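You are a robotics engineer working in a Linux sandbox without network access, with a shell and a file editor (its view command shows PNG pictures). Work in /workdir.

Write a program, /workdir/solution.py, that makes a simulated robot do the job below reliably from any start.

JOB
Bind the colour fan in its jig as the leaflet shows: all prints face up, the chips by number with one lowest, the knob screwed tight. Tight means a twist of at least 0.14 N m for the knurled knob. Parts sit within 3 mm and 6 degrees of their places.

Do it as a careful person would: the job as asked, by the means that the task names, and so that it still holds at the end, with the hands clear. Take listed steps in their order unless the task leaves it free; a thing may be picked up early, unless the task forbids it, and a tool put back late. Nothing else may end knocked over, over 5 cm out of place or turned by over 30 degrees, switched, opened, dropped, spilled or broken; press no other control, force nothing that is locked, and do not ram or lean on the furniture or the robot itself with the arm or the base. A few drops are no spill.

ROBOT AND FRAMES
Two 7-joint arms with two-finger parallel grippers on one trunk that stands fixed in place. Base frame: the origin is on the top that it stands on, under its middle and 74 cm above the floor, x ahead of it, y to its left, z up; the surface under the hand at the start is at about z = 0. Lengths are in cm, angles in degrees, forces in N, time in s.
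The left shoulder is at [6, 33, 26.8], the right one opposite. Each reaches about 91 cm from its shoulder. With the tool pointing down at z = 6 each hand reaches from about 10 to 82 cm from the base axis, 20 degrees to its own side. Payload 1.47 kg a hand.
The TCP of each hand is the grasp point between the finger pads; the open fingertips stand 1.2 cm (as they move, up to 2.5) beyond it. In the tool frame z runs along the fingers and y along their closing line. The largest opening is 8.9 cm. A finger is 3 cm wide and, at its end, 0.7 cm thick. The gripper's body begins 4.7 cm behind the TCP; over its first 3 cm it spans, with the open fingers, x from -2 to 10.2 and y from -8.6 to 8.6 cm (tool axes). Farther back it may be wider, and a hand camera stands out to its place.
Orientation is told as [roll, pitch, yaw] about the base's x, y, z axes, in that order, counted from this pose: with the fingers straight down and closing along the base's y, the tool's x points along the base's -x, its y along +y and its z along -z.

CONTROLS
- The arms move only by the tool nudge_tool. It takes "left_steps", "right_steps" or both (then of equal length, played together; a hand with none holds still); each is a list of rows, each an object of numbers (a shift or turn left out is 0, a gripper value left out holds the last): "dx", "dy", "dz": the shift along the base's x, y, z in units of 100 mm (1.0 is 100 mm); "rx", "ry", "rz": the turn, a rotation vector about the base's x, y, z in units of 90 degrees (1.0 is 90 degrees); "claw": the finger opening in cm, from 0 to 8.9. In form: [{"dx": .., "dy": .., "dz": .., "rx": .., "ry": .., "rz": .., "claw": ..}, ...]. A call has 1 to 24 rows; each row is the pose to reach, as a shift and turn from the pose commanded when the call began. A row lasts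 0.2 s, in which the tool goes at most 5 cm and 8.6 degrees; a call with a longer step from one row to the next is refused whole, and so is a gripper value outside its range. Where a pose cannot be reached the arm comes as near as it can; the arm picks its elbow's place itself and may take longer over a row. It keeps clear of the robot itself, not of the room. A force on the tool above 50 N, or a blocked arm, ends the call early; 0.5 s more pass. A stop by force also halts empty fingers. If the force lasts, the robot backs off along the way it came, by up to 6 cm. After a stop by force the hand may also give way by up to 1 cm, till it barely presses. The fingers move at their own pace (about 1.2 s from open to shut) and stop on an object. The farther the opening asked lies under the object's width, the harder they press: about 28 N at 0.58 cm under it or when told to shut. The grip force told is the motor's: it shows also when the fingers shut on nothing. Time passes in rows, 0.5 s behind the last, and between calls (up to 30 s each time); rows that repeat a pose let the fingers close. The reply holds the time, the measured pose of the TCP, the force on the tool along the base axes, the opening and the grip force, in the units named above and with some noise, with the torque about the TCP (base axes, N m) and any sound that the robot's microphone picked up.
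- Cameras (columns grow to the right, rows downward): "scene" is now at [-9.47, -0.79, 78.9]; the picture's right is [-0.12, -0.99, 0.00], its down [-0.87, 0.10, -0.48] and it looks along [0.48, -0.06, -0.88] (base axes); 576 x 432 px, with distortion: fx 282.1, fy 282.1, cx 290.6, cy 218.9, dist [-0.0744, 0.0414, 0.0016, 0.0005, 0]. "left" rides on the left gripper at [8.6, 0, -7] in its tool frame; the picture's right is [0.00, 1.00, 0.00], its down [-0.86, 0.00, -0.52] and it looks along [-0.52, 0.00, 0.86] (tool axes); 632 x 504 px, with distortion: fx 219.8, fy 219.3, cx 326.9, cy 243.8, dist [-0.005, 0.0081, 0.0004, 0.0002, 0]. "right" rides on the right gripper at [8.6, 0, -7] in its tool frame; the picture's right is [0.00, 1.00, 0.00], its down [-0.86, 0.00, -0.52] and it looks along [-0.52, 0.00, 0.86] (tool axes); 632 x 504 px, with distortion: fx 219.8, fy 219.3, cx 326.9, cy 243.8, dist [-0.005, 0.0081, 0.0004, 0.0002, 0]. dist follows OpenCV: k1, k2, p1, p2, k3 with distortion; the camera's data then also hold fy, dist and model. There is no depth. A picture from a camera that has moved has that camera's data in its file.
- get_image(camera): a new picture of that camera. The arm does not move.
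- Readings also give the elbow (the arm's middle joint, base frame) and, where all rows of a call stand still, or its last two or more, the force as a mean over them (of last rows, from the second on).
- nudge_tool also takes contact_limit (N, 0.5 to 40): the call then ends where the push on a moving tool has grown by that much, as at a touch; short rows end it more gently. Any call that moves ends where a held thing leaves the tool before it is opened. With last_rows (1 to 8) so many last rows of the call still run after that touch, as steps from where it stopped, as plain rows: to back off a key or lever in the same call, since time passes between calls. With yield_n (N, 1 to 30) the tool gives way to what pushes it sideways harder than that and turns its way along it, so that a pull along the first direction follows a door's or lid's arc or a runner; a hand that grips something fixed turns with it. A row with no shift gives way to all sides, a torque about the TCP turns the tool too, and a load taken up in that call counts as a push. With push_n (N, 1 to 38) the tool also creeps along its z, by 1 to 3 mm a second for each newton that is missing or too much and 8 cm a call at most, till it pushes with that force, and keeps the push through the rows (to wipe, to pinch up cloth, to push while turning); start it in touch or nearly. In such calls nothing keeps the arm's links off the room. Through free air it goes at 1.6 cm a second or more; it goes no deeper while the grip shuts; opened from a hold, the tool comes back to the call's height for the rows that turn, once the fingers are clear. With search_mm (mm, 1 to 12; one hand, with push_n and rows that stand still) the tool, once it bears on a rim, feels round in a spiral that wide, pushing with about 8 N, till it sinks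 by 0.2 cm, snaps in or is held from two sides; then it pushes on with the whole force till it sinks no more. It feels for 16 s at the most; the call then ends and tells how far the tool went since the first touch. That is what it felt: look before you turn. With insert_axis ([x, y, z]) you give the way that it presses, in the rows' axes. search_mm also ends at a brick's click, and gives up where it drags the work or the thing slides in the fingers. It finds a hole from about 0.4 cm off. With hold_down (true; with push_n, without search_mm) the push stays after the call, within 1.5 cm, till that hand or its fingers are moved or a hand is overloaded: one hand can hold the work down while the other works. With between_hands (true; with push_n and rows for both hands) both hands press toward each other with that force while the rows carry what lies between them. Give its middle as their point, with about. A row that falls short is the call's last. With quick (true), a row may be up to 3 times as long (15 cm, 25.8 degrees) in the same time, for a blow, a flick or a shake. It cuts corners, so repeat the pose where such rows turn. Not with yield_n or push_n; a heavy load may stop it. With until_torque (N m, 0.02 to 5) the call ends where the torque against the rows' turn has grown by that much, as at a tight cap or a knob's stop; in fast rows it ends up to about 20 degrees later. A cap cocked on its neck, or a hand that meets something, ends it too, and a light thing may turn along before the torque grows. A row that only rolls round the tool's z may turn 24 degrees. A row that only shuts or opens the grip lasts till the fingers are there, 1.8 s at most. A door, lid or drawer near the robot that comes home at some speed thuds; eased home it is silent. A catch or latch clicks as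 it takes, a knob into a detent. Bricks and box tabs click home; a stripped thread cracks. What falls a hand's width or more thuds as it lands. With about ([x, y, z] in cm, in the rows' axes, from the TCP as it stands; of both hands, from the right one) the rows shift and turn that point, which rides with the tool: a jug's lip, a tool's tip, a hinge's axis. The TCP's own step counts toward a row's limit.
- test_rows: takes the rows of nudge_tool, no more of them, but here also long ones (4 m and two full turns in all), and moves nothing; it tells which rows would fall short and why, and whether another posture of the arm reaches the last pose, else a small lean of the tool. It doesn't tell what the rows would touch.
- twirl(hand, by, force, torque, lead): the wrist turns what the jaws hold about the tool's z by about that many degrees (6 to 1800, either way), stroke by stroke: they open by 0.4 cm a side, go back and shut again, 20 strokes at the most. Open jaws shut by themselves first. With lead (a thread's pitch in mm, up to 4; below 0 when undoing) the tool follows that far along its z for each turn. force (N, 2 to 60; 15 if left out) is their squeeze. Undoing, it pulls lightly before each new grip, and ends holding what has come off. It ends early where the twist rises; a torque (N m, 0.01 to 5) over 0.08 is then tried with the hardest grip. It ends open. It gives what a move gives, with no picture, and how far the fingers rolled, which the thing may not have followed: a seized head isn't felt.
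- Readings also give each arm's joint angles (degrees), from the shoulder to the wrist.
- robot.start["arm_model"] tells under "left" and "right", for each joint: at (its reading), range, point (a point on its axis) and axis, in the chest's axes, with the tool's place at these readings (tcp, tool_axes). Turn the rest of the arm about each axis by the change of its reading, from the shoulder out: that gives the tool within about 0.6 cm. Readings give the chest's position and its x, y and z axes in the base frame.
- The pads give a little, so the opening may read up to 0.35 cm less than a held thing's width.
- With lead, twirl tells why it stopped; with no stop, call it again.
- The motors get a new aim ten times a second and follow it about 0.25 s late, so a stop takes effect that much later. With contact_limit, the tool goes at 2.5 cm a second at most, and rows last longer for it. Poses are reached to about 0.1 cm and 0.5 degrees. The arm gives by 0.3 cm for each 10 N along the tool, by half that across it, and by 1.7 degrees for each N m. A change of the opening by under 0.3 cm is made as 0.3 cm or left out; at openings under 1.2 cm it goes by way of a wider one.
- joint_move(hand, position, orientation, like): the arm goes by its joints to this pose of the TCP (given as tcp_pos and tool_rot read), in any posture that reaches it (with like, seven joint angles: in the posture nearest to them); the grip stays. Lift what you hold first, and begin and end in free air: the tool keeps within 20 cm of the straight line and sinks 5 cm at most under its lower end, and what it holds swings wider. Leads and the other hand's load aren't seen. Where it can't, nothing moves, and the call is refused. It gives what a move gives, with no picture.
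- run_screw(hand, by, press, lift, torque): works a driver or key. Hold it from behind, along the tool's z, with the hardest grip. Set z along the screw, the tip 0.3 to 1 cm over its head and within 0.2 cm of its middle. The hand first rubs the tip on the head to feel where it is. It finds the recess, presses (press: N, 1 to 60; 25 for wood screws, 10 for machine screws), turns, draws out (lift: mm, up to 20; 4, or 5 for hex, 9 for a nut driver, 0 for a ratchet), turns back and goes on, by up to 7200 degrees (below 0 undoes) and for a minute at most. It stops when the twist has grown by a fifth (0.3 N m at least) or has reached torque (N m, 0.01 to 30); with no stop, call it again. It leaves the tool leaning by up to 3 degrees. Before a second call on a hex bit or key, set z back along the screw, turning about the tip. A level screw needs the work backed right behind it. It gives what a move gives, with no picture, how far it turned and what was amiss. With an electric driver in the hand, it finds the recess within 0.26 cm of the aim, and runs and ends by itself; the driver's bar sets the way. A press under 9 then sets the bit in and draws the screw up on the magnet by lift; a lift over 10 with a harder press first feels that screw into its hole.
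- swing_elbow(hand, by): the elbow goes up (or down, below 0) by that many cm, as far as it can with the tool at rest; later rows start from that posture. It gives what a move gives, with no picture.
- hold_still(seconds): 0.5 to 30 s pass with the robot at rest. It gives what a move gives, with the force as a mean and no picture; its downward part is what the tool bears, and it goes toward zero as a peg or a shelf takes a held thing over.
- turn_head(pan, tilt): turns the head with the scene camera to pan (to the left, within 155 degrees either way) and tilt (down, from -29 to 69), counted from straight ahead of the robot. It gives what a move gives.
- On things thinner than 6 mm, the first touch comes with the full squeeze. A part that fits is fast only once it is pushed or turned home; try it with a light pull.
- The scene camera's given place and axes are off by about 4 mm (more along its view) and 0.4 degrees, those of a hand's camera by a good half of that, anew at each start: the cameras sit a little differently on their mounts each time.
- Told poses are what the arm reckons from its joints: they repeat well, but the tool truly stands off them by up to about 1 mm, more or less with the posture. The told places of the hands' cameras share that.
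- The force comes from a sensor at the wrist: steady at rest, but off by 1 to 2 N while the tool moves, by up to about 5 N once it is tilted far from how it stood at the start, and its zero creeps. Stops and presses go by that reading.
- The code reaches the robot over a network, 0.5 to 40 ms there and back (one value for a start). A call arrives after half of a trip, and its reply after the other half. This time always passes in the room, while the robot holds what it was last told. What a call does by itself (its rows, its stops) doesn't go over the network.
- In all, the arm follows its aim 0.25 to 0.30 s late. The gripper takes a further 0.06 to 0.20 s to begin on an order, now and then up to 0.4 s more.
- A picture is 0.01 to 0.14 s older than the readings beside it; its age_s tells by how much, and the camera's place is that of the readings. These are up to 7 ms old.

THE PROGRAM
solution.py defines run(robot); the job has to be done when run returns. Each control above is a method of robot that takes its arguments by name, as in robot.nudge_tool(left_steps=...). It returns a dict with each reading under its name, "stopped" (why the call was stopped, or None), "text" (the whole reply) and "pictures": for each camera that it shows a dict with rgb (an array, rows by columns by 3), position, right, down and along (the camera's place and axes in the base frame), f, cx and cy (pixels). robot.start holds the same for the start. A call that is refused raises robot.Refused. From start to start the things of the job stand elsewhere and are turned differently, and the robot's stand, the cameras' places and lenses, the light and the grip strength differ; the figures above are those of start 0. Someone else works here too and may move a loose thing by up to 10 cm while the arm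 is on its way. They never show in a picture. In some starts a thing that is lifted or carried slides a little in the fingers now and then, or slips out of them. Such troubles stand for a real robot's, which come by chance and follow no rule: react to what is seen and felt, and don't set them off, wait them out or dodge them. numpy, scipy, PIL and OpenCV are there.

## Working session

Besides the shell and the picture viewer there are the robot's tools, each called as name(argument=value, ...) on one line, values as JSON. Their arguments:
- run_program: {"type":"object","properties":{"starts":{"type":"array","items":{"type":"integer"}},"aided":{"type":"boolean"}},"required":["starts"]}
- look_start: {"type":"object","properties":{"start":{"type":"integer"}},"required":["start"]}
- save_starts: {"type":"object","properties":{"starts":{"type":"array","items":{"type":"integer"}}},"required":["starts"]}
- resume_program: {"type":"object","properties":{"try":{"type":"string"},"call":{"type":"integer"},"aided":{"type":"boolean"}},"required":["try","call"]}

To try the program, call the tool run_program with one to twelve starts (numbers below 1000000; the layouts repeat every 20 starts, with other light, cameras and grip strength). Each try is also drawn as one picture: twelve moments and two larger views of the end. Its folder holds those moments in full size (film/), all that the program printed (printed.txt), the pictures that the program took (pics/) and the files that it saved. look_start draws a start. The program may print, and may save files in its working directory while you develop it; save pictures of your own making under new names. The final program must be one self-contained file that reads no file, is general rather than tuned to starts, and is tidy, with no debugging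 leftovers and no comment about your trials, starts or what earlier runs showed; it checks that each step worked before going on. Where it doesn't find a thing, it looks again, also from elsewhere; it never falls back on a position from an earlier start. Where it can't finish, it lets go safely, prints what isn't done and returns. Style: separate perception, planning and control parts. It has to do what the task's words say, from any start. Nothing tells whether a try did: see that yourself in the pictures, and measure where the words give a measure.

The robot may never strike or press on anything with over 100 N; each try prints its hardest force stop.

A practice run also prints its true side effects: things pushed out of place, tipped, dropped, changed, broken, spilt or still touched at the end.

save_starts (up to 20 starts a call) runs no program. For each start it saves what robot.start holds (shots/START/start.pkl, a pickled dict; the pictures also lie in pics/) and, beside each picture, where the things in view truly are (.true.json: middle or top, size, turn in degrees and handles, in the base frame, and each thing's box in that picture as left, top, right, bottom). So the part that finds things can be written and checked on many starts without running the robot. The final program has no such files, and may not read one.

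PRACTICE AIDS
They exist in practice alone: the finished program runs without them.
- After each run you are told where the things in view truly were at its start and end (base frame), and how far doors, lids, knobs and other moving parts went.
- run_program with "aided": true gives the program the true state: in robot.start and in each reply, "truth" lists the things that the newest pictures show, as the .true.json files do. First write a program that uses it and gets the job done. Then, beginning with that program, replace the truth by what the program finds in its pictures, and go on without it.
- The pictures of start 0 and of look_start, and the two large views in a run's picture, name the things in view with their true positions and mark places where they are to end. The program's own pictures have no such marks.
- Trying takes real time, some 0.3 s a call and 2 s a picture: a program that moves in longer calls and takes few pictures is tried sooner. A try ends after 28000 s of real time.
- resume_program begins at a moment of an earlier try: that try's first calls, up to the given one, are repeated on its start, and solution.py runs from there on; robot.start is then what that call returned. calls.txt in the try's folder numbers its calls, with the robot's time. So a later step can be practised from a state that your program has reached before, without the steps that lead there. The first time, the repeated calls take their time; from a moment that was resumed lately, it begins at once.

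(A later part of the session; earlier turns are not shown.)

```bash
cd /workdir; cat src/80_job.py
```

```text
# =============================================================================
# Control: the job
# =============================================================================

class Job:
    """Takes the steps in order, each with a check and with further attempts.

    `busy` is the hand that is not parked. `trail` lists where the part at hand was seen or let go.
    `free_side` points away from what has just kept a finger from getting beside it.
    """

    def __init__(self, robot):
        self.robot = robot
        self.readings = dict(robot.start)
        self.left, self.right = (Hand(robot, side, self.readings) for side in ("left", "right"))
        self.steps = assembly_steps()
        self.done = 0
        self.room = None
        self.busy = None
        self.overviews = {}
        self.trail = []
        self.free_side = None

    def run(self):
        self.prepare()
        for step in self.steps[self.done:]:
            log('=========', step.part.name); checkpoint(self)  #dev
            self.install(step)
            self.room.add(step)
            self.done += 1

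    def prepare(self):
        self.room = Room(self.find_jig())
        self.park(self.left)
        for hand, side in ((self.right, -1), (self.left, 1)):
            self.calibrate(hand)
            for x, y in OVERVIEWS[:2]:
                self.overview(x, y * side)

    # ---- moving about ----

    def hands_for(self, point):
        """The hands that may go to a point, the nearer first."""
        aside = point[1] - self.room.jig[1, 3]
        hands = (self.left, self.right) if aside > 4 else (self.right, self.left)
        return hands if abs(aside) < 12 else hands[:1]

    def park(self, hand):
        side = 1 if hand is self.left else -1
        for ahead in (3, 7):
            pose = frame(self.room.jig[:3, 3] + (ahead, 31 * side, 16), tool_axes(0))
            if self.swing(hand, pose, self.room.posture_for(hand.arm, [pose], hand.opening)):
                self.busy = None
                return
        raise Mishap(f"the {hand.side} hand has no way to its resting place")

    def swing(self, hand, pose, angles):
        """Takes an empty hand to a pose by way of the posture above it; tells whether there was a way."""
        if angles is None:
            return False
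        hand.go(aloft(hand.pose))
        try:
            if not self.room.swing_is_clear(hand.arm, hand.angles, angles, hand.opening):
                back = [shifted(aloft(end), (-6, 0, 10)) for end in (hand.pose, pose)]
                hand.go(back[0])
                hand.swing_to(back[1], hand.arm.approach(angles, back[1], 6)[0])
            hand.swing_to(aloft(pose), angles)
        except Refusal:
            return False
        hand.go(pose)
        return True

    def travel(self, hand, way, opening, above=0.0):
        """Brings a hand over the first pose of a way that its arm can go on with; tells whether it could."""
        angles = self.room.posture_for(hand.arm, way, opening)
        if angles is None:
            return False
        if self.busy not in (None, hand):
            self.park(self.busy)
        self.busy = hand
        hand.set_opening(opening)
        return self.swing(hand, shifted(way[0], above * UP), angles)

    def look_from(self, point, yaws, hands=None):
        """A picture with the TCP at a point and the camera toward the first yaw that can be had."""
        for hand, yaw, lean in product(hands or self.hands_for(point), yaws, (0, 15)):
            if self.travel(hand, [frame(point, tool_axes(yaw, lean))], hand.opening):
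                return hand.look()
        return None

    # ---- finding things ----

    def find_jig(self):
        def pictures():
            yield from (View(self.readings["pictures"][camera]) for camera in ("right", "left", "scene"))
            for hand, x, y in ((self.left, 30, 24), (self.right, 28, -8), (self.right, 22, -20), (self.left, 24, 16)):
                pose = frame((x, y, 30), tool_axes(0))
                hand.swing_to(pose, hand.arm.posture(pose, 30 if hand is self.left else 0))
                yield hand.look()
        for view in pictures():
            pose, quality = best_of(Jig().find(view))
            log('jig', pose, quality)  #dev
            if quality > 0.75:
                return pose
        raise Mishap("the jig is not to be seen")

    def calibrate(self, hand):
        """Learns from the empty jig how the hand's camera sits, and where the jig is for this arm."""
        jig, views = self.room.jig, []
        for yaw, x, height in ((0, 0, 20), (0, -1, 11), (65, -2, 12), (-65, -2, 12), (0, -4, 9.5)):
            views.append(self.look_from(apply(jig, (x, 0, height)), yaws_near(heading(jig) + yaw, 20), [hand]))
            if len(views) == 1:
                jig, _ = Jig().fit(views, jig, doubt=0.6, tries=12)
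        hand.mount, hand.jig, quality = Jig().calibrate(views, jig)
        log('CALIB', hand.side, hand.mount, hand.jig, quality)  #dev
        if quality < 0.6:
            raise Mishap(f"the {hand.side} camera does not make out the jig")
        self.room.jig = hand.jig

    def overview(self, x, y):
        """A picture from over a place (from the jig), which is kept for the search of later parts."""
        view = self.look_from(apply(self.room.jig, (x, y, 17)), yaws_near(0, 90))
        if view is not None:
            self.overviews[x, y] = view
        return view

    def guesses(self, part):
        """Poses at which a part may be, the likeliest first, each with whether it is plainly seen there."""
        for pose in self.trail[:-4:-1]:
            yield pose, False
        places = [(x, y * side) for x, y in OVERVIEWS for side in ((-1, 1) if y else (1,))]
        at_hand = [] if self.trail else list(self.overviews.values())
        for views in chain([at_hand], ([self.overview(*place)] for place in places)):
            doubtful = []
            for rest, view in product(part.rests, filter(None, views)):
                pose, quality = best_of(part.find(view, rest))
                log('locate', part.name, view.number, pose, quality)  #dev
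                if quality > 0.7:
                    yield pose, rest == RAIL_TOP and not self.trail
                elif quality > part.likely:
                    doubtful.append((pose, quality))
            if doubtful:
                yield best_of(doubtful)[0], False
        grid = [self.room.jig @ level(x, y, RAIL_TOP) for x, y in product((3, -5, 12), range(-40, 41, 8))]
        centre = self.trail[-1] if self.trail else self.room.jig
        for pose in sorted(grid, key=lambda pose: distance(pose, centre)):
            yield pose, False

    def locate(self, part):
        """How a part lies. Only one that is plainly seen on its rails needs no closer look."""
        searched = []
        for guess, plain in self.guesses(part):
            if plain:
                return guess
            if all(distance(guess, other) > 3 for other in searched):
                searched.append(guess)
                pose, quality = self.inspect(part, guess)
                aside = distance(pose, raised(guess, pose[2, 3])) > 3.5
                if quality > 0.7 * part.likely and (aside or self.room.front(pose) != self.room.front(guess)):
                    again = self.inspect(part, pose)
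                    pose, quality = again if again[1] > min(quality, part.sure) else (pose, quality)
                if quality > part.sure:
                    return pose
        raise Unfinished(f"the {part.name} is not to be found")

    def inspect(self, part, guess):
        """The pose of a part near a guess, by pictures from several sides, and its quality."""
        point = np.r_[guess[:2, 3], np.clip(guess[2, 3], RACK_TOP, BED_TOP + 3) + part.look_height]
        views = []
        for side in (70, -70, 0):
            yaws = [yaw for yaw in yaws_near(self.room.front(guess) + side, 35)
                    if all(abs(wrapped(yaw - heading(view.tool))) > 20 for view in views)]
            views += filter(None, [self.look_from(point, yaws)])
        if not views:
            return guess, 0.0
        pose, quality = part.survey(views, guess)
        log('inspect', part.name, guess, '->', pose, quality)  #dev
        return part.bedded(views, pose, self.room.rests(part, pose)), quality

    # ---- one step ----

    def install(self, step):
        """Looks at the part before each attempt, and handles it until it lies in its place."""
        self.trail, pose, tried = [], None, []
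        self.left.seeks_brass = self.right.seeks_brass = isinstance(step, KnobStep)
        for _ in range(ATTEMPTS):
            try:
                before, pose = pose, self.locate(step.part)
                self.trail.append(pose)
                if before is not None and (distance(before, pose) > 1.5 or abs(tilt(before) - tilt(pose)) > 30):
                    tried = []
                if step.drops_home and step.is_home(self.room.jig, pose) or self.handle(step, pose, tried):
                    return
            except Mishap as mishap:
                print(f"{step.part.name}: {mishap}")
                log('MISHAP', step.part.name, str(mishap))  #dev
                self.recover(step)
        raise Unfinished(f"the {step.part.name} could not be put in place")

    def handle(self, step, pose, tried):
        """Uses the first means that fits, and tells whether that has put the part in its place.

        `tried` lists the means used since the part last moved; the more they are, the later one is begun with.
        A part that lies too close to something is dragged away from that first.
        """
        choices = [self.tamp, self.put_in]
        if not step.is_on_post(self.room.jig, pose):
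            choices += [self.turn, self.drag]
        for means in rolled(choices, len(tried) if self.free_side is None else -1):
            tried.append(means)
            if means(step, pose, tried.count(means) - 1):
                return means == self.put_in
            tried.pop()
        raise Mishap("the hands cannot get at it")

    def recover(self, step):
        """Frees the busy hand, and notes where its part is to be looked for."""
        hand = self.busy
        if hand is None or hand.held is None:
            return
        with suppress(Mishap):
            if hand.holds():
                self.put_back(step, hand)
        pose, hand.held = hand.pose @ hand.held, None
        seat = step.place(hand.jig, step.seat)
        behind = between(pose, hand.taken_at, 3 / max(distance(pose, hand.taken_at), 3))
        self.trail.append(seat if distance(raised(pose, 0), raised(seat, 0)) < 1 else raised(behind, RAIL_TOP))
        hand.set_opening(max(hand.opening, step.width + 1.2))

    def put_back(self, step, hand):
        """Lowers what the hand holds to where it was taken."""
        above = shifted(hand.taken_at @ inverse(hand.held), UP)
        hand.move(*self.way(step, hand, above))
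        hand.press(shifted(above, -1.3 * UP))

    def way(self, step, hand, goal):
        return self.room.way(hand.arm, hand.pose, goal, apply(hand.held, step.part.hull), step.opening)

    def fetch(self, step, hand, pose, take, leave):
        """Takes the part with the tool at `take`, if the arm can go on to `leave`; tells whether it can."""
        if not all(self.room.is_clear(tool, step.opening) for tool in (take, leave)):
            return False
        way = self.room.way(hand.arm, take, leave, apply(inverse(take) @ pose, step.part.hull), step.opening)
        if not self.travel(hand, [take, *way], step.opening, 4.5):
            return False
        log('fetch', hand.side, pose, 'take', take, 'leave', leave)  #dev
        fitted, quality = step.part.refit([hand.look()], pose)
        log('confirm', step.part.name, pose, '->', fitted, quality)  #dev
        if quality < step.part.likely:
            raise Mishap("it is not where it was seen")
        correction = level(*fitted[:2, 3], 0, turn_between(pose, fitted)[2]) @ level(*-pose[:2, 3], 0)
        self.take(hand, correction @ pose, correction @ take, step.width_in(take, pose))
        return True

    def put_in(self, step, pose, attempt):
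        """Takes the part to its place, if it lies fit for that; tells whether it did."""
        for hand, (variant, grip) in product(self.hands_for(pose[:3, 3]), step.grasps(pose, self.room, attempt)):
            if self.fetch(step, hand, variant, variant @ grip, step.place(hand.jig, step.seat + 0.6) @ grip):
                if isinstance(step, KnobStep):
                    self.unscrew(step, hand)
                self.insert(step, hand)
                self.trail.append(step.place(hand.jig, step.seat))
                if isinstance(step, KnobStep):
                    self.tighten(hand)
                self.check(step, hand)
                return True
        return False

    def turn(self, step, pose, attempt):
        """Puts the part down at a free spot so that it lies better, if it can be taken; tells whether it did."""
        for (take, leave), hand in product(step.transfers(pose, self.room, attempt), self.hands_for(pose[:3, 3])):
            if self.fetch(step, hand, pose, take, leave):
                hand.go(*self.way(step, hand, shifted(leave, UP)))
                hand.press(shifted(leave, -0.4 * UP))
                self.trail.append(hand.pose @ hand.held)
                hand.release(step.opening)
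                hand.go(shifted(hand.pose, 5 * UP))
                return True
        return False

    def drag(self, step, pose, attempt):
        """Bears on the part with the fingertips and draws it to where it may be taken; tells whether it did."""
        routes, self.free_side = rolled(self.room.escapes(pose, self.free_side), attempt), None
        for route, press, hand in product(routes, step.presses(pose), self.hands_for(pose[:3, 3])):
            way = [shifted(press, shift) for shift in np.cumsum([np.zeros(3), *route], 0)]
            if self.travel(hand, way, 0.0, np.ptp(apply(pose, step.part.hull)[:, 2]) + 0.5):
                log('drag', hand.side, press, np.array(route)[:, :2])  #dev
                hand.press(shifted(press, -0.5 * UP), stride=0.25)
                hand.draw(route)
                self.trail.append(shifted(pose, (hand.pose[:3, 3] - press[:3, 3]) * (0.8, 0.8, 0)))
                hand.go(shifted(hand.pose, 3 * UP))
                hand.set_opening(step.opening)
                return True
        return False

    def tamp(self, step, pose, attempt):
        """Pushes a part that hangs on the post down, with a fingertip on either side; tells whether it did."""
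        if not step.hangs(self.room.jig, pose):
            return False
        for hand, yaw in product((self.right, self.left), rolled((0, 180), attempt)):
            low = hand.jig @ pinch((POCKET_X, 0, step.seat + step.part.base), yaw)
            above = shifted(low, UP * (POST_TOP + 1 - fingertip_height(low)))
            if self.travel(hand, [above], POST_WIDTH + 0.7):
                log('tamp', hand.side, low)  #dev
                hand.press(low, stride=0.25, force=TAMP_FORCE)
                self.trail.append(step.place(hand.jig, step.seat))
                hand.go(above)
                hand.set_opening(step.opening)
                return True
        return False

    def take(self, hand, pose, tool, width):
        """Goes down around a part and grips it. The fingertips sink as they shut: if they have met
        the ground, that presses them on it, and keeps them from riding up over a thin part."""
        self.free_side = None
        hand.go(shifted(tool, UP * max(1.6, RAIL_TOP + 0.8 - fingertip_height(tool))))
        touched = hand.press(tool, stride=0.2)
        if hand.pose[2, 3] > tool[2, 3] + 0.5 or not hand.grip(pose, width):
            self.free_side = hand.bear() if touched else None
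            raise Mishap("the fingers did not get hold of it")

    def insert(self, step, hand):
        """Carries the held part over its place and lowers it there."""
        def tool_at(underside, aside=(0, 0)):
            return step.place(hand.jig, underside) @ level(*aside, 0) @ inverse(hand.held)
        self.loosen(step, hand)
        hand.go(*self.way(step, hand, tool_at(step.entry + 0.6)))
        for count, aside in enumerate(step.probes):
            view = self.gauge(step, hand)
            if isinstance(step, PostStep) and count == 0:
                hand.jig = Jig().aim(view, hand.jig)
            if self.lower(step, hand, tool_at(step.entry + 0.35, aside), tool_at(step.seat)[2, 3]):
                return
            early = apply(hand.pose @ hand.held, step.eye)[2] - step.entry
            if early > 0.15:
                # The part has slid down in the fingers.
                hand.held = inverse(hand.pose) @ shifted(hand.pose @ hand.held, -early * UP)
            hand.go(shifted(hand.pose, 0.7 * UP))
            hand.go(tool_at(step.entry + 0.6))
        raise Mishap("it does not go down in its place")

    def loosen(self, step, hand):
        """Raises the low end of a held part that is on the post: askew, it would take the post along."""
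        pose = hand.pose @ hand.held
        if step.drops_home and step.is_on_post(hand.jig, pose):
            top = apply(pose, step.part.hull)[:, 2].max()
            flat = level(*apply(pose, step.eye)[:2], top, heading(pose)) @ level(-step.eye[0], 0, 0)
            hand.move(flat @ inverse(hand.held), stride=0.5)

    def lower(self, step, hand, start, height):
        """Lowers the tool from a pose to a height; tells whether the held part went in."""
        hand.go(start)
        eye = apply(hand.held, step.eye)
        start = shifted(hand.pose, apply(start, eye) - apply(hand.pose, eye))
        low = raised(start, height)
        low = shifted(low, UP * max(0.0, self.room.stack_top + 0.1 - fingertip_height(low)))
        if not self.room.is_clear(low, hand.opening):
            raise Mishap("it has slid too far in the fingers")
        entered = raised(start, max(low[2, 3], start[2, 3] - 1.8))
        if not hand.press(start, entered) and entered[2, 3] > low[2, 3]:
            hand.press(low, stride=0.3, force=7)
        log('insert', 'underside', apply(hand.pose, eye)[2], 'short', hand.pose[2, 3] - low[2, 3], inverse(hand.jig @ level(POCKET_X, 0, 0)) @ hand.pose @ hand.held @ level(POCKET_X - step.x, 0, 0))  #dev
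        return hand.pose[2, 3] < low[2, 3] + 0.2 or apply(hand.pose, eye)[2] < step.caught

    def gauge(self, step, hand):
        """Measures how the part sits in the fingers; returns the picture."""
        view = hand.look()
        pose, quality = step.part.in_hand(view, hand.pose @ hand.held)
        log('gauge', inverse(hand.pose @ hand.held) @ pose, quality)  #dev
        if quality < step.part.likely:
            raise Mishap("it is not seen in the fingers")
        hand.held = inverse(hand.pose) @ pose
        return view

    def check(self, step, hand):
        """Lets go, and looks whether the part lies in its place."""
        hand.release(step.opening)
        hand.go(shifted(hand.pose, UP * (POST_TOP + 1.0 - fingertip_height(hand.pose))))
        seat = step.place(hand.jig, step.seat)
        pose, quality = step.part.seated([hand.look()], seat)
        log('check', inverse(seat) @ pose, quality)  #dev
        if quality < step.part.clear or not step.is_home(hand.jig, pose):
            pose, quality = self.inspect(step.part, seat)
        if quality < step.part.likely or not step.is_home(hand.jig, pose):
            raise Mishap("it does not lie in its place")

    # ---- the knob ----

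    def unscrew(self, step, hand):
        """Frees the held knob from the post, if that is where it was taken."""
        if distance(hand.taken_at, step.place(hand.jig, step.seat)) < 1.3:
            hand.call("twirl", hand=hand.side, by=-1800, lead=-THREAD_PITCH_MM, force=30)

    def tighten(self, hand):
        """Screws the knob down until two calls in a row end at the full twist."""
        hand.held, tight = None, 0
        for _ in range(8):
            reply = hand.call("twirl", hand=hand.side, by=720, torque=KNOB_TWIST, lead=THREAD_PITCH_MM, force=15)
            tight = tight + 1 if "torque" in (reply["stopped"] or "") else 0
            if tight == 2:
                return
            hand.go(frame(apply(hand.jig, (POCKET_X, 0, hand.pose[2, 3])), tool_axes(heading(hand.pose))))
        raise Mishap("it does not come tight")

    # ---- the end ----

    def finish(self):
        """Leaves both hands empty and clear of the work."""
        if self.busy is not None:
            self.recover(self.steps[min(self.done, len(self.steps) - 1)])
            self.park(self.busy)


def run(robot):
    job = Job(robot)
    try:
        job.run()
        print("The fan is bound and the knob is tight.")
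    except (Mishap, Unfinished) as trouble:
        print(f"Stopped: {trouble}. Not done: {', '.join(step.part.name for step in job.steps[job.done:])}.")
    try:
        job.finish()
    except Mishap as trouble:
        print(f"The hands could not be parked: {trouble}.")
```

```bash
cd /workdir; cat src/55_plan.py
```

```text
def lattice(*spans, step=1.0):
    return box(*(np.linspace(low, high, int(np.ceil(abs(high - low) / step)) + 1) for low, high in spans))


class Room:
    """What stands in the way of the grippers, and the ways that keep clear of it."""

    def __init__(self, jig):
        self.jig = jig
        self.stack_top = BED_TOP
        self.post_top = BED_TOP

    def add(self, step):
        """Notes that a part is in its place."""
        self.post_top = POST_TOP
        if isinstance(step, StripStep):
            self.stack_top = step.seat + step.part.base

    def blocks(self):
        """Boxes as (frame, lowest corner, highest corner), with their margins."""
        leaflet = self.jig @ frame((LEAFLET_X, 0, 0), spin(y=30))
        return [(self.jig, (3.35, -2.9, 0), (5.1, 2.9, GUIDE_TOP + 0.3)),
                (self.jig, (-7.6, -5.6, -1), (7.6, 5.6, PLATE_TOP - 0.35)),
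                (self.jig, (-5.8, -1.8, 0), (5.3, 1.8, self.stack_top - 0.15)),
                (self.jig, (POCKET_X - 0.6, -0.6, 0), (POCKET_X + 0.6, 0.6, self.post_top)),
                (leaflet, (-1.5, -21.5, -2), (12, 25, 32))]

    def is_clear(self, tool, opening):
        half, tip = opening / 2, fingertip_depth(opening)
        finger = np.vstack([lattice((-1.5, 1.5), (half, half + 0.7), (tip - 3.7, tip)),
                            lattice((-1.5, 1.5), (half + 0.2, half + 2.6), (tip - 5.4, tip - 3.3))])
        body = apply(tool, np.vstack([lattice((-2, 3.75), (-half - 4.2, half + 4.2), (-7.7, -4.7)),
                                      lattice((3.75, 10.5), (-2.5, 2.5), (-10.5, -4.7)),
                                      lattice((-4, 4), (-5, 5), (-26, -8), step=2.0)]))
        points = np.vstack([body, apply(tool, finger), apply(tool, finger * (1, -1, 1))])
        return body[:, 2].min() > RAIL_TOP + 0.8 and np.hypot(*body.T[:2]).min() > TRUNK_RADIUS and not any(
            ((local > low) & (local < high)).all(-1).any()
            for pose, low, high in self.blocks() for local in [apply(inverse(pose), points)])

    def way(self, arm, start, goal, load, opening):
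        """Up, across and down: round the leaflet, and turning the way that does not wind up the wrist.

        `load` lists the corners of what is carried, in the tool frame.
        """
        height = CARRY_HEIGHT + max(pose[2, 3] - lowest(pose, load) for pose in (start, goal))
        first, last = aloft(start, height), aloft(goal, height)
        middle = between(first, last, 0.5)
        if abs(wrapped(arm.twist(middle) - (arm.twist(first) + arm.twist(last)) / 2)) > 90:
            middle = frame(middle[:3, 3], spin(z=180) @ middle[:3, :3])
        for bow in (0, 4, 8, 12):
            way = [first, shifted(middle, -bow * self.jig[:3, 0]), last, goal]
            if all(self.is_clear(pose, opening) for pose in path_through(first, way[1:3], 4.0, 15.0)):
                break
        return way

    def allows(self, arm, angles, waypoints, opening):
        """Whether the arm can go from a posture straight through the waypoints."""
        poses = path_through(arm.chain(angles)[0], waypoints, 4.0, 15.0)
        postures = arm.follow(angles, poses)
        return (postures is not None
                and all(arm.slack(q) > JOINT_SLACK and arm.left_extent(q) < LEFT_LIMIT for q in postures)
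                and all(self.is_clear(pose, opening) and self.trespass(arm, pose) < TRESPASS_LIMIT for pose in poses))

    def trespass(self, arm, tool):
        """How far the wrist is past the jig, on the other arm's side."""
        return (self.jig[1, 3] - apply(tool, (0, 0, -24))[1]) * np.sign(arm.shoulder[1])

    def posture_for(self, arm, waypoints, opening):
        """A posture at travel height from which the arm can go through the waypoints, or None."""
        if all(self.is_clear(pose, opening) for pose in waypoints):
            for swivel in (30, 15, 45) if arm.shoulder[1] > 0 else (0, -25):
                angles = arm.posture(aloft(waypoints[0]), swivel)
                if angles is not None and self.allows(arm, angles, waypoints, opening):
                    return angles
        return None

    def swing_is_clear(self, arm, start, end, opening):
        return all(self.is_clear(arm.chain(angles)[0], opening) for angles in np.linspace(start, end, 16)[1:-1])

    def rests(self, part, pose):
        """The heights of what may be under a part."""
        x, y, _ = apply(inverse(self.jig), pose[:3, 3])
        if np.hypot(x - POCKET_X, y) < 0.5:
            return POCKET_FLOOR, self.stack_top
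        return (PLATE_TOP, self.stack_top) if abs(x) < 7.5 and abs(y) < 5.5 else part.rests

    def is_crowded(self, pose):
        """Whether a part lies on the jig's plate or in the lane between that and a rack."""
        x, y, _ = apply(inverse(self.jig), pose[:3, 3])
        return abs(x) < 9 and 1.8 < abs(y) < 10.5

    def front(self, pose):
        """The bearing from which the stack does not hide a part."""
        y = apply(inverse(self.jig), pose[:3, 3])[1]
        return heading(self.jig) + 90 * np.sign(y) if self.is_crowded(pose) else 0.0

    def spots(self):
        """Places between the jig and the leaflet where a part may be put down, with x toward the hand's camera."""
        return [self.jig @ level(12.5, y, 0, yaw) for y in (0, -3, 3) for yaw in (90, -90, 60, -60, 120, -120, 0, 180)]

    def perches(self):
        """Places where a strip lies across the stack."""
        return [self.jig @ level(x, y, self.stack_top, yaw)
                for y, x, yaw in product((0, 1, -1), (-0.2, -1.0), (90, -90))]

    def escapes(self, pose, free_side):
        """Routes, as shifts one after the other, that may drag a part free. From beside the jig the best one
        leads past the guides to the bare table ahead; elsewhere it leads down the part's slope or to its free side."""
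        x, y, _ = apply(inverse(self.jig), pose[:3, 3])
        ahead, outward = self.jig[:3, 0], self.jig[:3, 1] * np.sign(y)
        downhill = pose[:3, 2] * np.sign(pose[2, 2]) * (1, 1, 0)
        routes = [[3 * unit(downhill)]] if np.linalg.norm(downhill) > 0.15 else []
        routes += [] if free_side is None else [[3 * free_side]]
        if x < 10 and abs(y) < 10:
            lane = max(abs(y), 5.0)
            out = [(lane - abs(y)) * outward, (12 - x) * ahead, (3.5 - lane) * outward]
            return [out, out[:2], [-6 * ahead], *routes, [(8 - abs(y)) * outward]]
        return routes + [[-3 * outward], [3 * outward], [-3 * ahead], [3 * ahead]]


def aloft(pose, height=TRAVEL_HEIGHT):
    return raised(pose, max(pose[2, 3], height))


def pinch(point, yaw=0.0, lean=0.0):
    """The tool's pose with the fingertips' middle over a point and their lowest corner level with it."""
    axes = tool_axes(yaw, lean)
    return frame(point + UP * PAD_WIDTH / 2 * abs(np.sin(np.radians(lean))) - PAD_TIP * axes[:, 2], axes)


def fingertip_height(tool):
    return lowest(tool, box((-PAD_WIDTH / 2, PAD_WIDTH / 2), (0,), (PAD_TIP,)))


def yaws_near(yaw, step):
    return [yaw + turn for turn in sorted(range(step - 180, 181, step), key=abs)]


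def rolled(choices, by):
    """The choices with the first few moved to the end, so that each attempt begins with another."""
    choices = list(choices)
    by %= max(len(choices), 1)
    return choices[by:] + choices[:by]


class Step:
    """How one part is taken and where it goes.

    `seat` is the height of the part's underside in the jig, `entry` that of the first thing it has to pass
    on its way down, and `caught` that from which it can only go home. `eye` is the point of its underside
    that goes over the pocket. `probes` are the shifts with which it is offered, one after the other.
    `drops_home` tells whether it is well placed even if it has fallen there.
    """

    x, entry, caught, drops_home = POCKET_X, POST_TOP, POCKET_FLOOR + POST_SHOULDER - 0.25, True
    probes = 0.2 * np.array([(0, 0), (0, 0), (1, 0), (-1, 0), (0, 1), (0, -1)])

    def __init__(self, part, width, seat):
        self.part, self.width, self.seat = part, width, seat
        self.opening = width + 1.5
        self.eye = POCKET_X - self.x, 0, -part.base

    def place(self, jig, underside):
        return jig @ level(self.x, 0, underside + self.part.base)

    def is_home(self, jig, pose):
        miss = inverse(self.place(jig, self.seat)) @ pose
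        return np.linalg.norm(miss[:2, 3]) < 0.35 and abs(miss[2, 3]) < 0.3 and tilt(miss) < 5

    def is_on_post(self, jig, pose):
        x, y, z = apply(inverse(jig) @ pose, self.eye)
        return np.hypot(x - POCKET_X, y) < 0.45 and z < POST_TOP - 0.2

    def hangs(self, jig, pose):
        """Whether the part has stuck on its way down the post."""
        return self.drops_home and self.is_on_post(jig, pose) and tilt(pose) < 45

    def width_in(self, tool, pose):
        """How wide the part is between the fingers."""
        return self.width

    def grasps(self, pose, room, attempt):
        """Pairs of the part's pose and the tool's pose in it, fit to put it in its place; the best first."""
        yaws = (0, 45, -45, 90, -90) + (() if room.is_crowded(pose) else (180, 135, -135))
        for yaw in rolled(yaws, attempt) if tilt(pose) < 12 else ():
            yield level(*pose[:3, 3], room.front(pose) + yaw), pinch((0, 0, self.reach - self.part.base))

    def turns(self, pose, room):
        """Ways to make the part lie better: the tool's pose to take it, its lean to let it go, and spots for that.

        A round part is taken to a free spot, near the pads' edge if need be. In a lane they keep close to the plate.
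        """
        underside = lowest(pose, self.part.hull)
        yaws = yaws_near(room.front(pose), 45) if abs(pose[2, 2]) > 0.9 else yaws_near(bearing(pose[:3, 2]), 180)
        asides = (-0.9, -0.45, 0, 0.45, 0.9) if underside < PLATE_TOP / 2 else (0, 0.45, 0.9)
        for yaw, aside in product(yaws, asides):
            outward = np.sign(np.cos(np.radians(yaw - room.front(pose))))
            tips = np.r_[pose[:2, 3], underside + self.reach] + spin(z=yaw) @ (aside * outward, 0, 0)
            yield pinch(tips, yaw), 0, room.spots()

    def transfers(self, pose, room, attempt):
        """Pairs of tool poses, to take the part by one of its turns and to let it go."""
        for take, lean, spots in rolled(self.turns(pose, room), attempt):
            for spot in spots:
                leave = frame(axes=tool_axes(heading(spot), lean))
                part = leave @ inverse(take) @ pose
                underside = min(lowest(part, self.part.hull), fingertip_height(leave))
                yield take, shifted(leave, spot[:3, 3] - (*part[:2, 3], underside))

    def presses(self, pose):
        """Poses of the shut fingers that bear on the part, as low as they may come when they drag it."""
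        corners = apply(pose, self.part.hull)
        for aside, yaw in product((0, 0.9), yaws_near(0, 90)):
            yield pinch(np.r_[corners.mean(0)[:2], corners[:, 2].min() + 0.3] + spin(z=yaw) @ (aside, 0, 0), yaw)


class StripStep(Step):
    x = STRIP_X

    def __init__(self, strip, seat):
        super().__init__(strip, STRIP_WIDTH, seat)

    def is_home(self, jig, pose):
        return super().is_home(jig, pose) and abs(wrapped(heading(pose) - heading(jig))) < 5

    def hangs(self, jig, pose):
        return super().hangs(jig, pose) and abs(wrapped(heading(pose) - heading(jig))) < 5

    def grips(self, face, stations, leans):
        """Grips across a strip, in the frame of its upper face, that keep the lower finger off the ground.

        A leaning hand needs room under the strip. Higher than the rails, another strip may lie right
        beneath it, which the fingers have to leave out.
        """
        slope, ground = abs(face[2, 1]), lowest(face, self.part.hull)
        for along, turn, lean in product(stations, (0, 180), leans):
            edge = lowest(face, box((along,), (-1.8, 1.8), (-self.part.base,)))
            has_room = edge > min(ground + 0.4, RAIL_TOP - 0.2)
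            if slope < 0.7 and edge - 1.45 * slope > min(ground, RAIL_TOP) - 0.25 and (has_room or not lean):
                dip = min(0.35 + 0.02 * abs(lean), 0.68) if lean or edge < RAIL_TOP + 0.05 else 0.2
                yield pinch((along, 0, -self.part.base - dip), turn, lean), lean

    def grasps(self, pose, room, attempt):
        if pose[2, 2] > 0:
            for grip, _ in self.grips(pose, rolled((0.5, -0.7, 1.7), attempt), (0, 12, 20, 28, -15)):
                yield pose, grip

    def turns(self, pose, room):
        """A strip is moved to a free spot. One that is face down is stood on its end past upright, to fall over;
        to make room for that grip, it is laid across the stack."""
        face, goals = pose, [room.spots()]
        if pose[2, 2] < 0:
            face, goals = self.part.overturned(pose), [room.perches(), room.spots()]
            for along in (3.6, -3.6):
                for grip, _ in self.grips(face, (along,), (-55,)):
                    if grip[0, 2] * along < 0:
                        yield face @ grip, 55, [spot @ level(-3.6, 0, 0) for spot in room.spots()]
        for spots, (grip, lean) in product(goals, self.grips(face, (0, 2, -2, 3.6, -3.6), (0, -20, 20))):
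            yield face @ grip, lean, spots

    def presses(self, pose):
        """On the middle of its face, or nearer to its upper edge the more steeply it stands."""
        across = unit(np.cross(UP, pose[:3, 0]))
        best = STRIP_WIDTH / 2 * pose[2, 1] * pose[:3, 1] @ across
        middle = np.r_[pose[:2, 3], lowest(pose, self.part.hull) + self.part.base]
        for aside, turn in product(sorted(np.arange(-1.2, 1.3, 0.3), key=lambda y: abs(y - best)), (90, -90, 0, 180)):
            yield pinch(middle + aside * across, heading(pose) + turn)


class PostStep(Step):
    entry, caught, drops_home = BED_TOP, POCKET_FLOOR + 0.2, False
    probes = 0.1 * np.array([(0, 0), (0, 0), (1, 0), (-1, 0), (0, 1), (0, -1), (1, 1), (-1, -1), (1, -1), (-1, 1),
                             (2, 0), (-2, 0)])

    def __init__(self):
        super().__init__(Post(), POST_WIDTH, POCKET_FLOOR)
        self.opening = 3.0

    def is_on_post(self, jig, pose):
        return False

    def grasps(self, pose, room, attempt):
        yaws = rolled(yaws_near(wrapped(heading(pose), 90), 90), attempt) if tilt(pose) < 10 else ()
        for lean, yaw in product((0, 15), yaws):
            yield level(*pose[:3, 3], yaw), pinch((0, 0, 2.5), 0, lean)

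    def turns(self, pose, room):
        """A fallen post is stood on its head if the hand can lean toward its tip, else moved to a free spot."""
        slope, tip = tilt(pose), bearing(pose[:3, 2])
        points = [apply(pose, (0, 0, along)) - 0.5 * UP for along in (3.4, 2.8, 4.0)]
        for point in points:
            yield pinch(point, tip, 23), max(23 - slope, -64), room.spots()
            yield pinch(point, tip + 180, -0.6 * slope), min(0.4 * slope, 34), room.spots()
        for point, yaw in product(points, (tip, tip + 180)):
            yield pinch(point, yaw), 0, room.spots()

    def presses(self, pose):
        return super().presses(pose) if tilt(pose) > 45 else ()


class WasherStep(Step):
    reach = -0.1

    def __init__(self, seat):
        super().__init__(Washer(), WASHER_WIDTH, seat)


class KnobStep(Step):
    reach, caught, drops_home = 0.25, POST_TOP - 0.2, False

    def __init__(self, seat):
        super().__init__(Knob(), KNOB_WIDTH, seat)

    def width_in(self, tool, pose):
        return KNOB_HEIGHT if abs(tool[:3, 1] @ pose[:3, 2]) > 0.7 else KNOB_WIDTH

    def turns(self, pose, room):
        """The hand takes the knob leaning one way and lets it go leaning the other; it then tips onto
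        the nearest face. One that lies upside down comes to lie on its side first. From beside the jig
        it is moved to a free spot before that, if it stands on its rim by the top of its faces."""
        slope, axis = tilt(pose), bearing(pose[:3, 2])
        if slope > 12 and not room.is_crowded(pose):
            lean, aside = (22, -0.2) if slope > 135 else (12, 0.95)
            for yaw in yaws_near(0, 30) if slope > 168 else [axis]:
                tips = np.r_[pose[:2, 3], lowest(pose, self.part.hull) + 0.15] + spin(z=yaw) @ (aside, 0, 0)
                yield pinch(tips, yaw, lean), max(lean - slope, -58), room.spots()
        for yaw in (axis + 90, axis - 90) if abs(slope - 90) < 15 else ():
            yield pinch(pose[:3, 3] + 0.2 * UP, yaw), 0, [spot @ level(0, 0, 0, 90) for spot in room.spots()]
        yield from super().turns(pose, room)


def assembly_steps():
    steps, height = [PostStep()], BED_TOP
    for strip in Strip.in_order():
        steps.append(StripStep(strip, height))
        height += strip.base
    return steps + [WasherStep(height), KnobStep(height + WASHER_THICKNESS)]
```

```bash
cd /workdir; sed -n 165,260p runs/034_start43/log.txt | cut -c1-260
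```

```text
  #125 l joint  t 172.5 33.79 35.2 15.97 | 0.1 -0.1 -179.8 F 0.1 -0.5 0.0 Tz -0.01 gap 5.11 0.0 q -33 -38 28 159 20 58 -21   
  #126 r joint  t 174.6 44.09 -15.23 14.03 | 0.0 0.2 179.5 F -0.3 -0.3 -0.1 Tz 0.0 gap 5.11 0.0 q 24 -2 1 135 0 47 26   
  #127 r nudge  t 176.5 44.24 -14.9 8.63 | 0.1 -0.2 -180.0 F -0.3 0.0 -0.4 Tz -0.01 gap 5.11 0.1 q 24 5 1 137 0 38 26   
fetch right (43.65 -15.10 2.24 | 0.0 0.0 -0.3) take (44.15 -15.10 4.15 | 180.0 0.0 -0.3) leave (31.17 4.05 5.53 | 180.0 0.0 -0.3)
  #128 look right v030 
confirm chip 3 (43.65 -15.10 2.24 | 0.0 0.0 -0.3) -> (43.50 -15.14 2.24 | 0.0 0.0 -0.3) 0.96
  #129 r nudge  t 177.5 43.99 -15.19 5.71 | 0.0 0.1 179.5 F -0.5 0.0 -0.3 Tz 0.0 gap 5.08 0.1 q 24 8 1 139 0 33 26   
  #130 r nudge {'contact_limit': 3} t 179.8 44.01 -15.16 4.22 | 0.0 0.1 179.6 F -0.4 0.0 0.0 Tz 0.0 gap 5.08 0.1 q 24 10 1 140 0 30 26   
  #131 r nudge  t 181.8 44.01 -15.16 4.22 | 0.0 0.1 179.5 F -0.7 -0.2 0.2 Tz 0.0 gap 3.6 16.1 q 24 10 1 139 0 30 26   
  #132 r nudge  t 184.6 31.1 4.11 9.81 | 0.0 0.1 179.6 F -0.3 -0.4 -0.3 Tz 0.0 gap 2.9 0.1 q 40 8 16 132 -3 41 59 STOP stopped in row 12 (right hand): the held thing left the tool; the commanded pose is now the measured one 
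MISHAP chip 3 it slipped out of the fingers
  #133 r nudge  t 185.9 31.11 4.1 9.8 | 0.0 0.1 179.6 F -0.3 -0.2 -0.4 Tz 0.0 gap 4.83 0.0 q 40 8 16 132 -3 41 59   
  #134 r nudge  t 187.0 31.11 4.07 14.07 | 0.0 0.1 179.6 F -0.6 -0.2 -0.4 Tz -0.01 gap 4.83 0.1 q 39 3 17 130 -1 48 57   
  #135 r joint  t 189.0 30.67 4.1 16.09 | 0.2 0.2 -114.9 F -0.3 -0.2 -0.4 Tz 0.0 gap 4.83 0.0 q 38 0 18 129 0 51 -9   
  #136 look right v031 
  #137 r joint  t 192.6 30.71 4.02 16.01 | 0.0 0.1 105.2 F -0.5 -0.2 -0.3 Tz 0.0 gap 4.83 0.1 q 37 0 19 128 0 51 131   
  #138 look right v032 
  #139 r joint  t 194.7 30.67 4.05 16.11 | 0.1 0.1 175.0 F -0.3 0.0 -0.4 Tz 0.0 gap 4.83 0.2 q 37 0 20 128 0 51 62   
  #140 look right v033 
inspect chip 3 (30.67 4.05 3.02 | 0.0 0.0 -0.3) -> (30.72 3.74 4.61 | 70.5 0.1 11.9) 0.86
  #141 r nudge  t 202.5 30.67 4.05 16.1 | 0.1 0.1 174.9 F -0.4 -0.1 -0.4 Tz 0.0 gap 0.0 22.0 q 37 0 20 128 0 51 62   
  #142 r joint  t 205.3 30.64 4.34 14.02 | 0.0 0.0 -78.2 F -0.4 0.0 -0.3 Tz 0.01 gap 0.0 21.7 q 53 2 4 130 0 48 -45   
  #143 r nudge  t 206.4 30.55 4.34 9.56 | 0.0 -0.1 -78.2 F -0.5 -0.1 -0.4 Tz 0.0 gap 0.0 21.9 q 52 7 4 132 -1 41 -44   
drag right (30.59 4.33 5.57 | 180.0 0.0 101.9) [[0.05, -4.62], [12.09, 0.12], [-0.01, 1.5]]
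  #144 r nudge {'contact_limit': 3} t 208.1 30.53 4.41 8.63 | 0.0 -0.1 -78.2 F -0.5 -0.4 -0.3 Tz 0.0 gap 0.0 22.0 q 52 8 5 132 -1 39 -44 STOP stopped in row 6 (right hand): TOUCH 
  #145 r nudge {'push_n': 4.0} t 209.4 30.59 4.43 8.46 | 0.1 0.1 -78.2 F -1.5 1.1 2.9 Tz 0.0 gap 0.0 22.1 q 52 9 5 132 -1 39 -44   
bear -0.01 [0.06, -0.08, 0.0] [0.04, -0.09, 0.0]
  #146 r nudge {'push_n': 4.0, 'contact_limit': 16.0} t 213.1 30.65 -0.26 7.86 | 0.0 -0.1 -78.3 F -0.5 -0.1 -0.2 Tz 0.0 gap 0.0 21.0 q 50 4 3 141 0 36 -48   
  #147 r nudge {'push_n': 4.0, 'contact_limit': 16.0} t 217.7 36.71 -0.22 4.29 | 0.0 -0.1 -78.2 F -0.4 -0.1 -0.4 Tz 0.0 gap 0.0 21.9 q 46 15 1 133 -1 32 -54   
  #148 r nudge {'push_n': 4.0, 'contact_limit': 16.0} t 222.2 42.68 -0.22 2.44 | -0.1 0.0 -78.1 F -2.6 0.2 3.3 Tz -0.01 gap 0.0 21.6 q 41 23 1 124 0 33 -60   
  #149 r nudge {'push_n': 4.0, 'contact_limit': 16.0} t 223.9 42.75 1.23 2.44 | -0.1 0.0 -78.1 F -0.8 -2.4 3.4 Tz 0.0 gap 0.0 21.2 q 42 25 1 121 -1 34 -58   
  #150 r nudge  t 224.8 42.66 1.32 5.37 | -0.1 0.0 -78.1 F -0.3 -0.1 -0.4 Tz 0.0 gap 0.0 21.8 q 42 21 1 121 -1 38 -58   
  #151 r nudge  t 226.6 42.66 1.32 5.29 | -0.1 0.0 -78.1 F -0.4 0.1 -0.5 Tz 0.0 gap 5.08 0.1 q 42 21 1 121 -1 38 -58   
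  #152 r nudge  t 227.9 42.7 1.3 14.02 | -0.1 0.0 -78.1 F -0.3 -0.1 -0.1 Tz -0.01 gap 5.08 0.0 q 41 12 2 117 0 51 -58   
  #153 r joint  t 229.4 40.41 1.23 17.62 | 0.1 0.2 -114.9 F -0.2 -0.1 -0.5 Tz 0.0 gap 5.08 0.2 q 44 6 1 119 0 55 -20   
  #154 look right v034 
  #155 r joint  t 232.9 40.48 1.28 17.59 | 0.0 0.2 105.2 F -0.4 -0.1 -0.4 Tz 0.0 gap 5.08 0.0 q 48 6 -4 118 0 56 120   
  #156 look right v035 
  #157 r joint  t 235.1 40.45 1.27 17.64 | 0.0 0.2 175.0 F -0.3 -0.3 -0.3 Tz 0.0 gap 5.08 0.0 q 44 6 1 118 0 55 50   
  #158 look right v036 
inspect chip 3 (40.44 1.26 4.61 | 70.5 0.1 11.9) -> (30.27 -0.27 2.50 | -158.1 -8.4 54.9) 0.87
  #159 r joint  t 244.8 30.28 -0.25 15.52 | -0.1 0.3 155.6 F -0.3 0.1 -0.3 Tz 0.01 gap 5.08 0.0 q 48 -6 6 137 0 49 78   
  #160 look right v037 
  #161 r joint  t 249.8 30.28 -0.33 15.49 | 0.2 -0.2 15.6 F -0.2 -0.1 -0.3 Tz 0.01 gap 5.08 0.0 q 56 -6 -2 137 0 49 -142   
  #162 look right v038 
  #163 r joint  t 256.2 30.29 -0.25 15.48 | 0.1 -0.1 85.7 F -0.5 0.0 -0.5 Tz 0.01 gap 5.08 0.0 q 50 -6 4 137 1 49 147   
  #164 look right v039 
inspect chip 3 (30.27 -0.27 2.50 | -158.1 -8.4 54.9) -> (30.41 -0.43 2.65 | -160.1 -10.7 53.1) 0.9
  #165 r joint  t 262.3 30.24 -1.89 14.03 | -22.6 29.6 -134.5 F -0.3 0.1 -0.4 Tz -0.02 gap 5.08 0.0 q 50 -17 -1 158 69 22 -65   
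  #166 r nudge  t 263.4 30.34 -1.87 9.0 | -22.4 29.1 -134.4 F -0.3 0.0 0.0 Tz -0.01 gap 5.08 0.1 q 53 -6 -3 155 89 20 -85   
fetch right (30.41 -0.43 2.65 | -160.1 -10.7 53.1) take (30.28 -1.86 4.50 | -157.4 -29.4 45.4) leave (30.63 2.27 5.64 | 180.0 -20.0 90.6)
  #167 look right v040 
confirm chip 3 (30.41 -0.43 2.65 | -160.1 -10.7 53.1) -> (30.36 -0.35 2.69 | -160.1 -10.7 53.0) 0.87
  #168 r nudge  t 264.6 30.22 -1.69 6.1 | -22.7 29.6 -135.0 F -0.3 0.0 0.0 Tz -0.02 gap 5.08 0.0 q 53 0 -3 153 102 21 -98   
  #169 r nudge {'contact_limit': 3} t 266.4 30.22 -1.73 5.31 | -22.6 29.6 -135.0 F 0.3 -0.1 0.9 Tz 0.02 gap 5.08 0.0 q 53 2 -3 153 105 21 -102 STOP stopped in row 6 (right hand): TOUCH 
  #170 r nudge {'push_n': 4.0} t 267.7 30.21 -1.68 5.23 | -22.5 29.6 -135.0 F -0.2 -1.4 3.1 Tz -0.02 gap 5.11 0.7 q 53 2 -3 152 106 21 -102   
bear -0.09 [0.01, -0.01, 0.02] [-0.07, -0.04, -0.02]
MISHAP chip 3 the fingers did not get hold of it
  #171 r nudge  t 269.1 30.19 -1.73 13.9 | -22.6 29.6 -135.0 F -0.1 0.0 0.0 Tz -0.01 gap 5.08 0.0 q 50 -17 -1 158 70 21 -65   
  #172 r joint  t 272.6 30.41 -0.41 15.64 | -0.1 0.1 155.7 F -0.6 0.1 -0.2 Tz 0.0 gap 5.08 0.0 q 47 -6 6 137 1 50 77   
  #173 look right v041 
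  #174 r joint  t 277.6 30.42 -0.42 15.67 | 0.2 0.0 15.6 F -0.3 -0.1 -0.3 Tz 0.01 gap 5.08 0.0 q 56 -6 -3 137 0 50 -142   
  #175 look right v042 
  #176 r joint  t 284.1 30.44 -0.43 15.68 | -0.1 0.0 85.4 F -0.5 -0.1 -0.4 Tz 0.01 gap 5.08 0.1 q 49 -6 4 137 0 50 147   
  #177 look right v043 
inspect chip 3 (30.41 -0.43 2.65 | -160.1 -10.7 53.1) -> (31.00 -3.11 1.55 | -175.1 4.2 40.1) 0.93
  #178 r nudge  t 292.5 30.44 -0.43 15.68 | -0.1 0.0 85.5 F -0.6 -0.2 -0.7 Tz 0.01 gap 0.0 22.6 q 49 -6 4 137 0 50 147   
  #179 r joint  t 297.6 30.85 -2.93 14.01 | 0.1 0.0 -49.9 F -0.6 -0.1 -0.4 Tz 0.01 gap 0.0 22.9 q 51 -8 -1 141 0 46 -80   
  #180 r nudge  t 299.0 30.73 -2.82 5.55 | -0.2 0.0 -49.9 F -0.5 0.1 -0.3 Tz 0.0 gap 0.0 22.6 q 50 4 0 145 0 31 -79   
drag right (30.81 -2.88 3.74 | 180.0 0.0 130.1) [[0.0, -0.0], [11.88, 0.12], [-0.04, 3.74]]
  #181 r nudge {'contact_limit': 3} t 301.1 30.86 -2.81 4.24 | -0.1 0.0 -49.9 F -0.7 -0.1 0.8 Tz -0.01 gap 0.0 22.3 q 50 6 0 145 0 29 -80 STOP stopped in row 8 (right hand): TOUCH 
  #182 r nudge {'push_n': 4.0} t 302.5 30.87 -2.79 4.21 | -0.1 0.0 -49.9 F -1.2 -0.8 4.0 Tz -0.01 gap 0.0 23.3 q 50 6 0 145 0 29 -80   
bear 0.06 [-0.03, -0.09, -0.01] [-0.06, -0.04, -0.01]
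  #183 r nudge {'push_n': 4.0, 'contact_limit': 16.0} t 307.0 36.81 -2.83 3.72 | -0.1 0.0 -50.0 F -0.1 -0.1 0.6 Tz 0.01 gap 0.0 22.2 q 46 13 -1 137 1 30 -86   
  #184 r nudge {'push_n': 4.0, 'contact_limit': 16.0} t 311.5 42.64 -2.68 2.44 | -0.1 0.0 -49.9 F -4.3 0.4 5.1 Tz 0.0 gap 0.0 22.6 q 41 21 -2 127 1 32 -91   
  #185 r nudge {'push_n': 4.0, 'contact_limit': 16.0} t 314.6 42.7 0.99 2.46 | -0.1 -0.1 -49.9 F -0.4 -3.6 5.2 Tz 0.01 gap 0.0 22.8 q 44 25 -1 122 0 34 -88   
  #186 r nudge  t 315.6 42.6 1.03 5.31 | 0.1 0.0 -49.8 F -0.5 -0.3 -0.5 Tz 0.0 gap 0.0 22.7 q 43 21 0 122 0 38 -87   
  #187 r nudge  t 317.3 42.6 1.03 5.29 | 0.1 0.0 -49.8 F -0.5 -0.1 -0.6 Tz 0.0 gap 5.08 0.2 q 43 21 0 122 0 38 -87   
  #188 r nudge  t 318.6 42.63 0.94 14.01 | 0.1 0.0 -49.8 F -0.6 -0.1 -0.6 Tz 0.01 gap 5.11 0.2 q 42 11 0 118 0 50 -87   
  #189 r joint  t 320.7 40.47 -0.01 14.57 | 0.2 0.1 -115.2 F -0.5 -0.2 -0.4 Tz 0.0 gap 5.11 0.1 q 47 7 -3 123 0 50 -21   
  #190 look right v044 
  #191 r joint  t 324.2 40.59 -0.02 14.56 | 0.0 0.1 105.1 F -0.6 -0.2 -0.3 Tz 0.0 gap 5.08 0.2 q 46 7 -2 122 0 50 118   
  #192 look right v045 
  #193 r joint  t 326.4 40.57 -0.02 14.6 | 0.0 0.2 175.0 F -0.5 0.0 -0.4 Tz 0.0 gap 5.08 0.0 q 41 7 3 123 -1 50 49   
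  #194 look right v046 
inspect chip 3 (40.51 -0.01 1.55 | -175.1 4.2 40.1) -> (40.04 -0.61 1.41 | 3.3 -2.1 38.1) 0.0
  #195 r joint  t 334.7 30.99 -3.09 14.56 | 0.0 0.0 155.5 F -0.9 -0.1 -0.2 Tz 0.0 gap 5.08 0.0 q 50 -8 0 141 0 48 75   
  #196 look right v047 
  #197 r joint  t 339.8 31.03 -3.13 14.52 | 0.2 -0.1 15.4 F -0.7 -0.1 -0.3 Tz 0.0 gap 5.08 0.0 q 52 -9 -2 141 0 47 -145   
  #198 look right v048 
  #199 r joint  t 346.2 31.04 -3.14 14.52 | 0.1 -0.1 85.7 F -0.5 0.2 -0.3 Tz 0.01 gap 5.08 0.0 q 48 -9 2 141 1 48 144   
  #200 look right v049 
inspect chip 3 (31.00 -3.11 1.55 | -175.1 4.2 40.1) -> (31.29 -3.27 1.59 | -171.9 3.5 41.8) 0.96
  #201 r joint  t 352.8 33.82 -26.86 16.06 | -0.1 -0.2 -179.9 F -0.7 -0.1 -0.2 Tz 0.01 gap 5.08 0.1 q 12 -33 0 158 0 55 12   
  #202 l joint  t 356.3 29.42 -5.38 13.99 | -8.7 16.2 -141.4 F -0.1 -0.3 0.2 Tz -0.02 gap 5.11 0.1 q 35 13 31 117 -22 67 118   
  #203 l nudge  t 357.4 29.49 -5.18 8.41 | -8.2 16.4 -140.7 F 0.0 -0.3 0.1 Tz 0.0 gap 5.11 0.1 q 37 19 29 120 -26 60 123   
```

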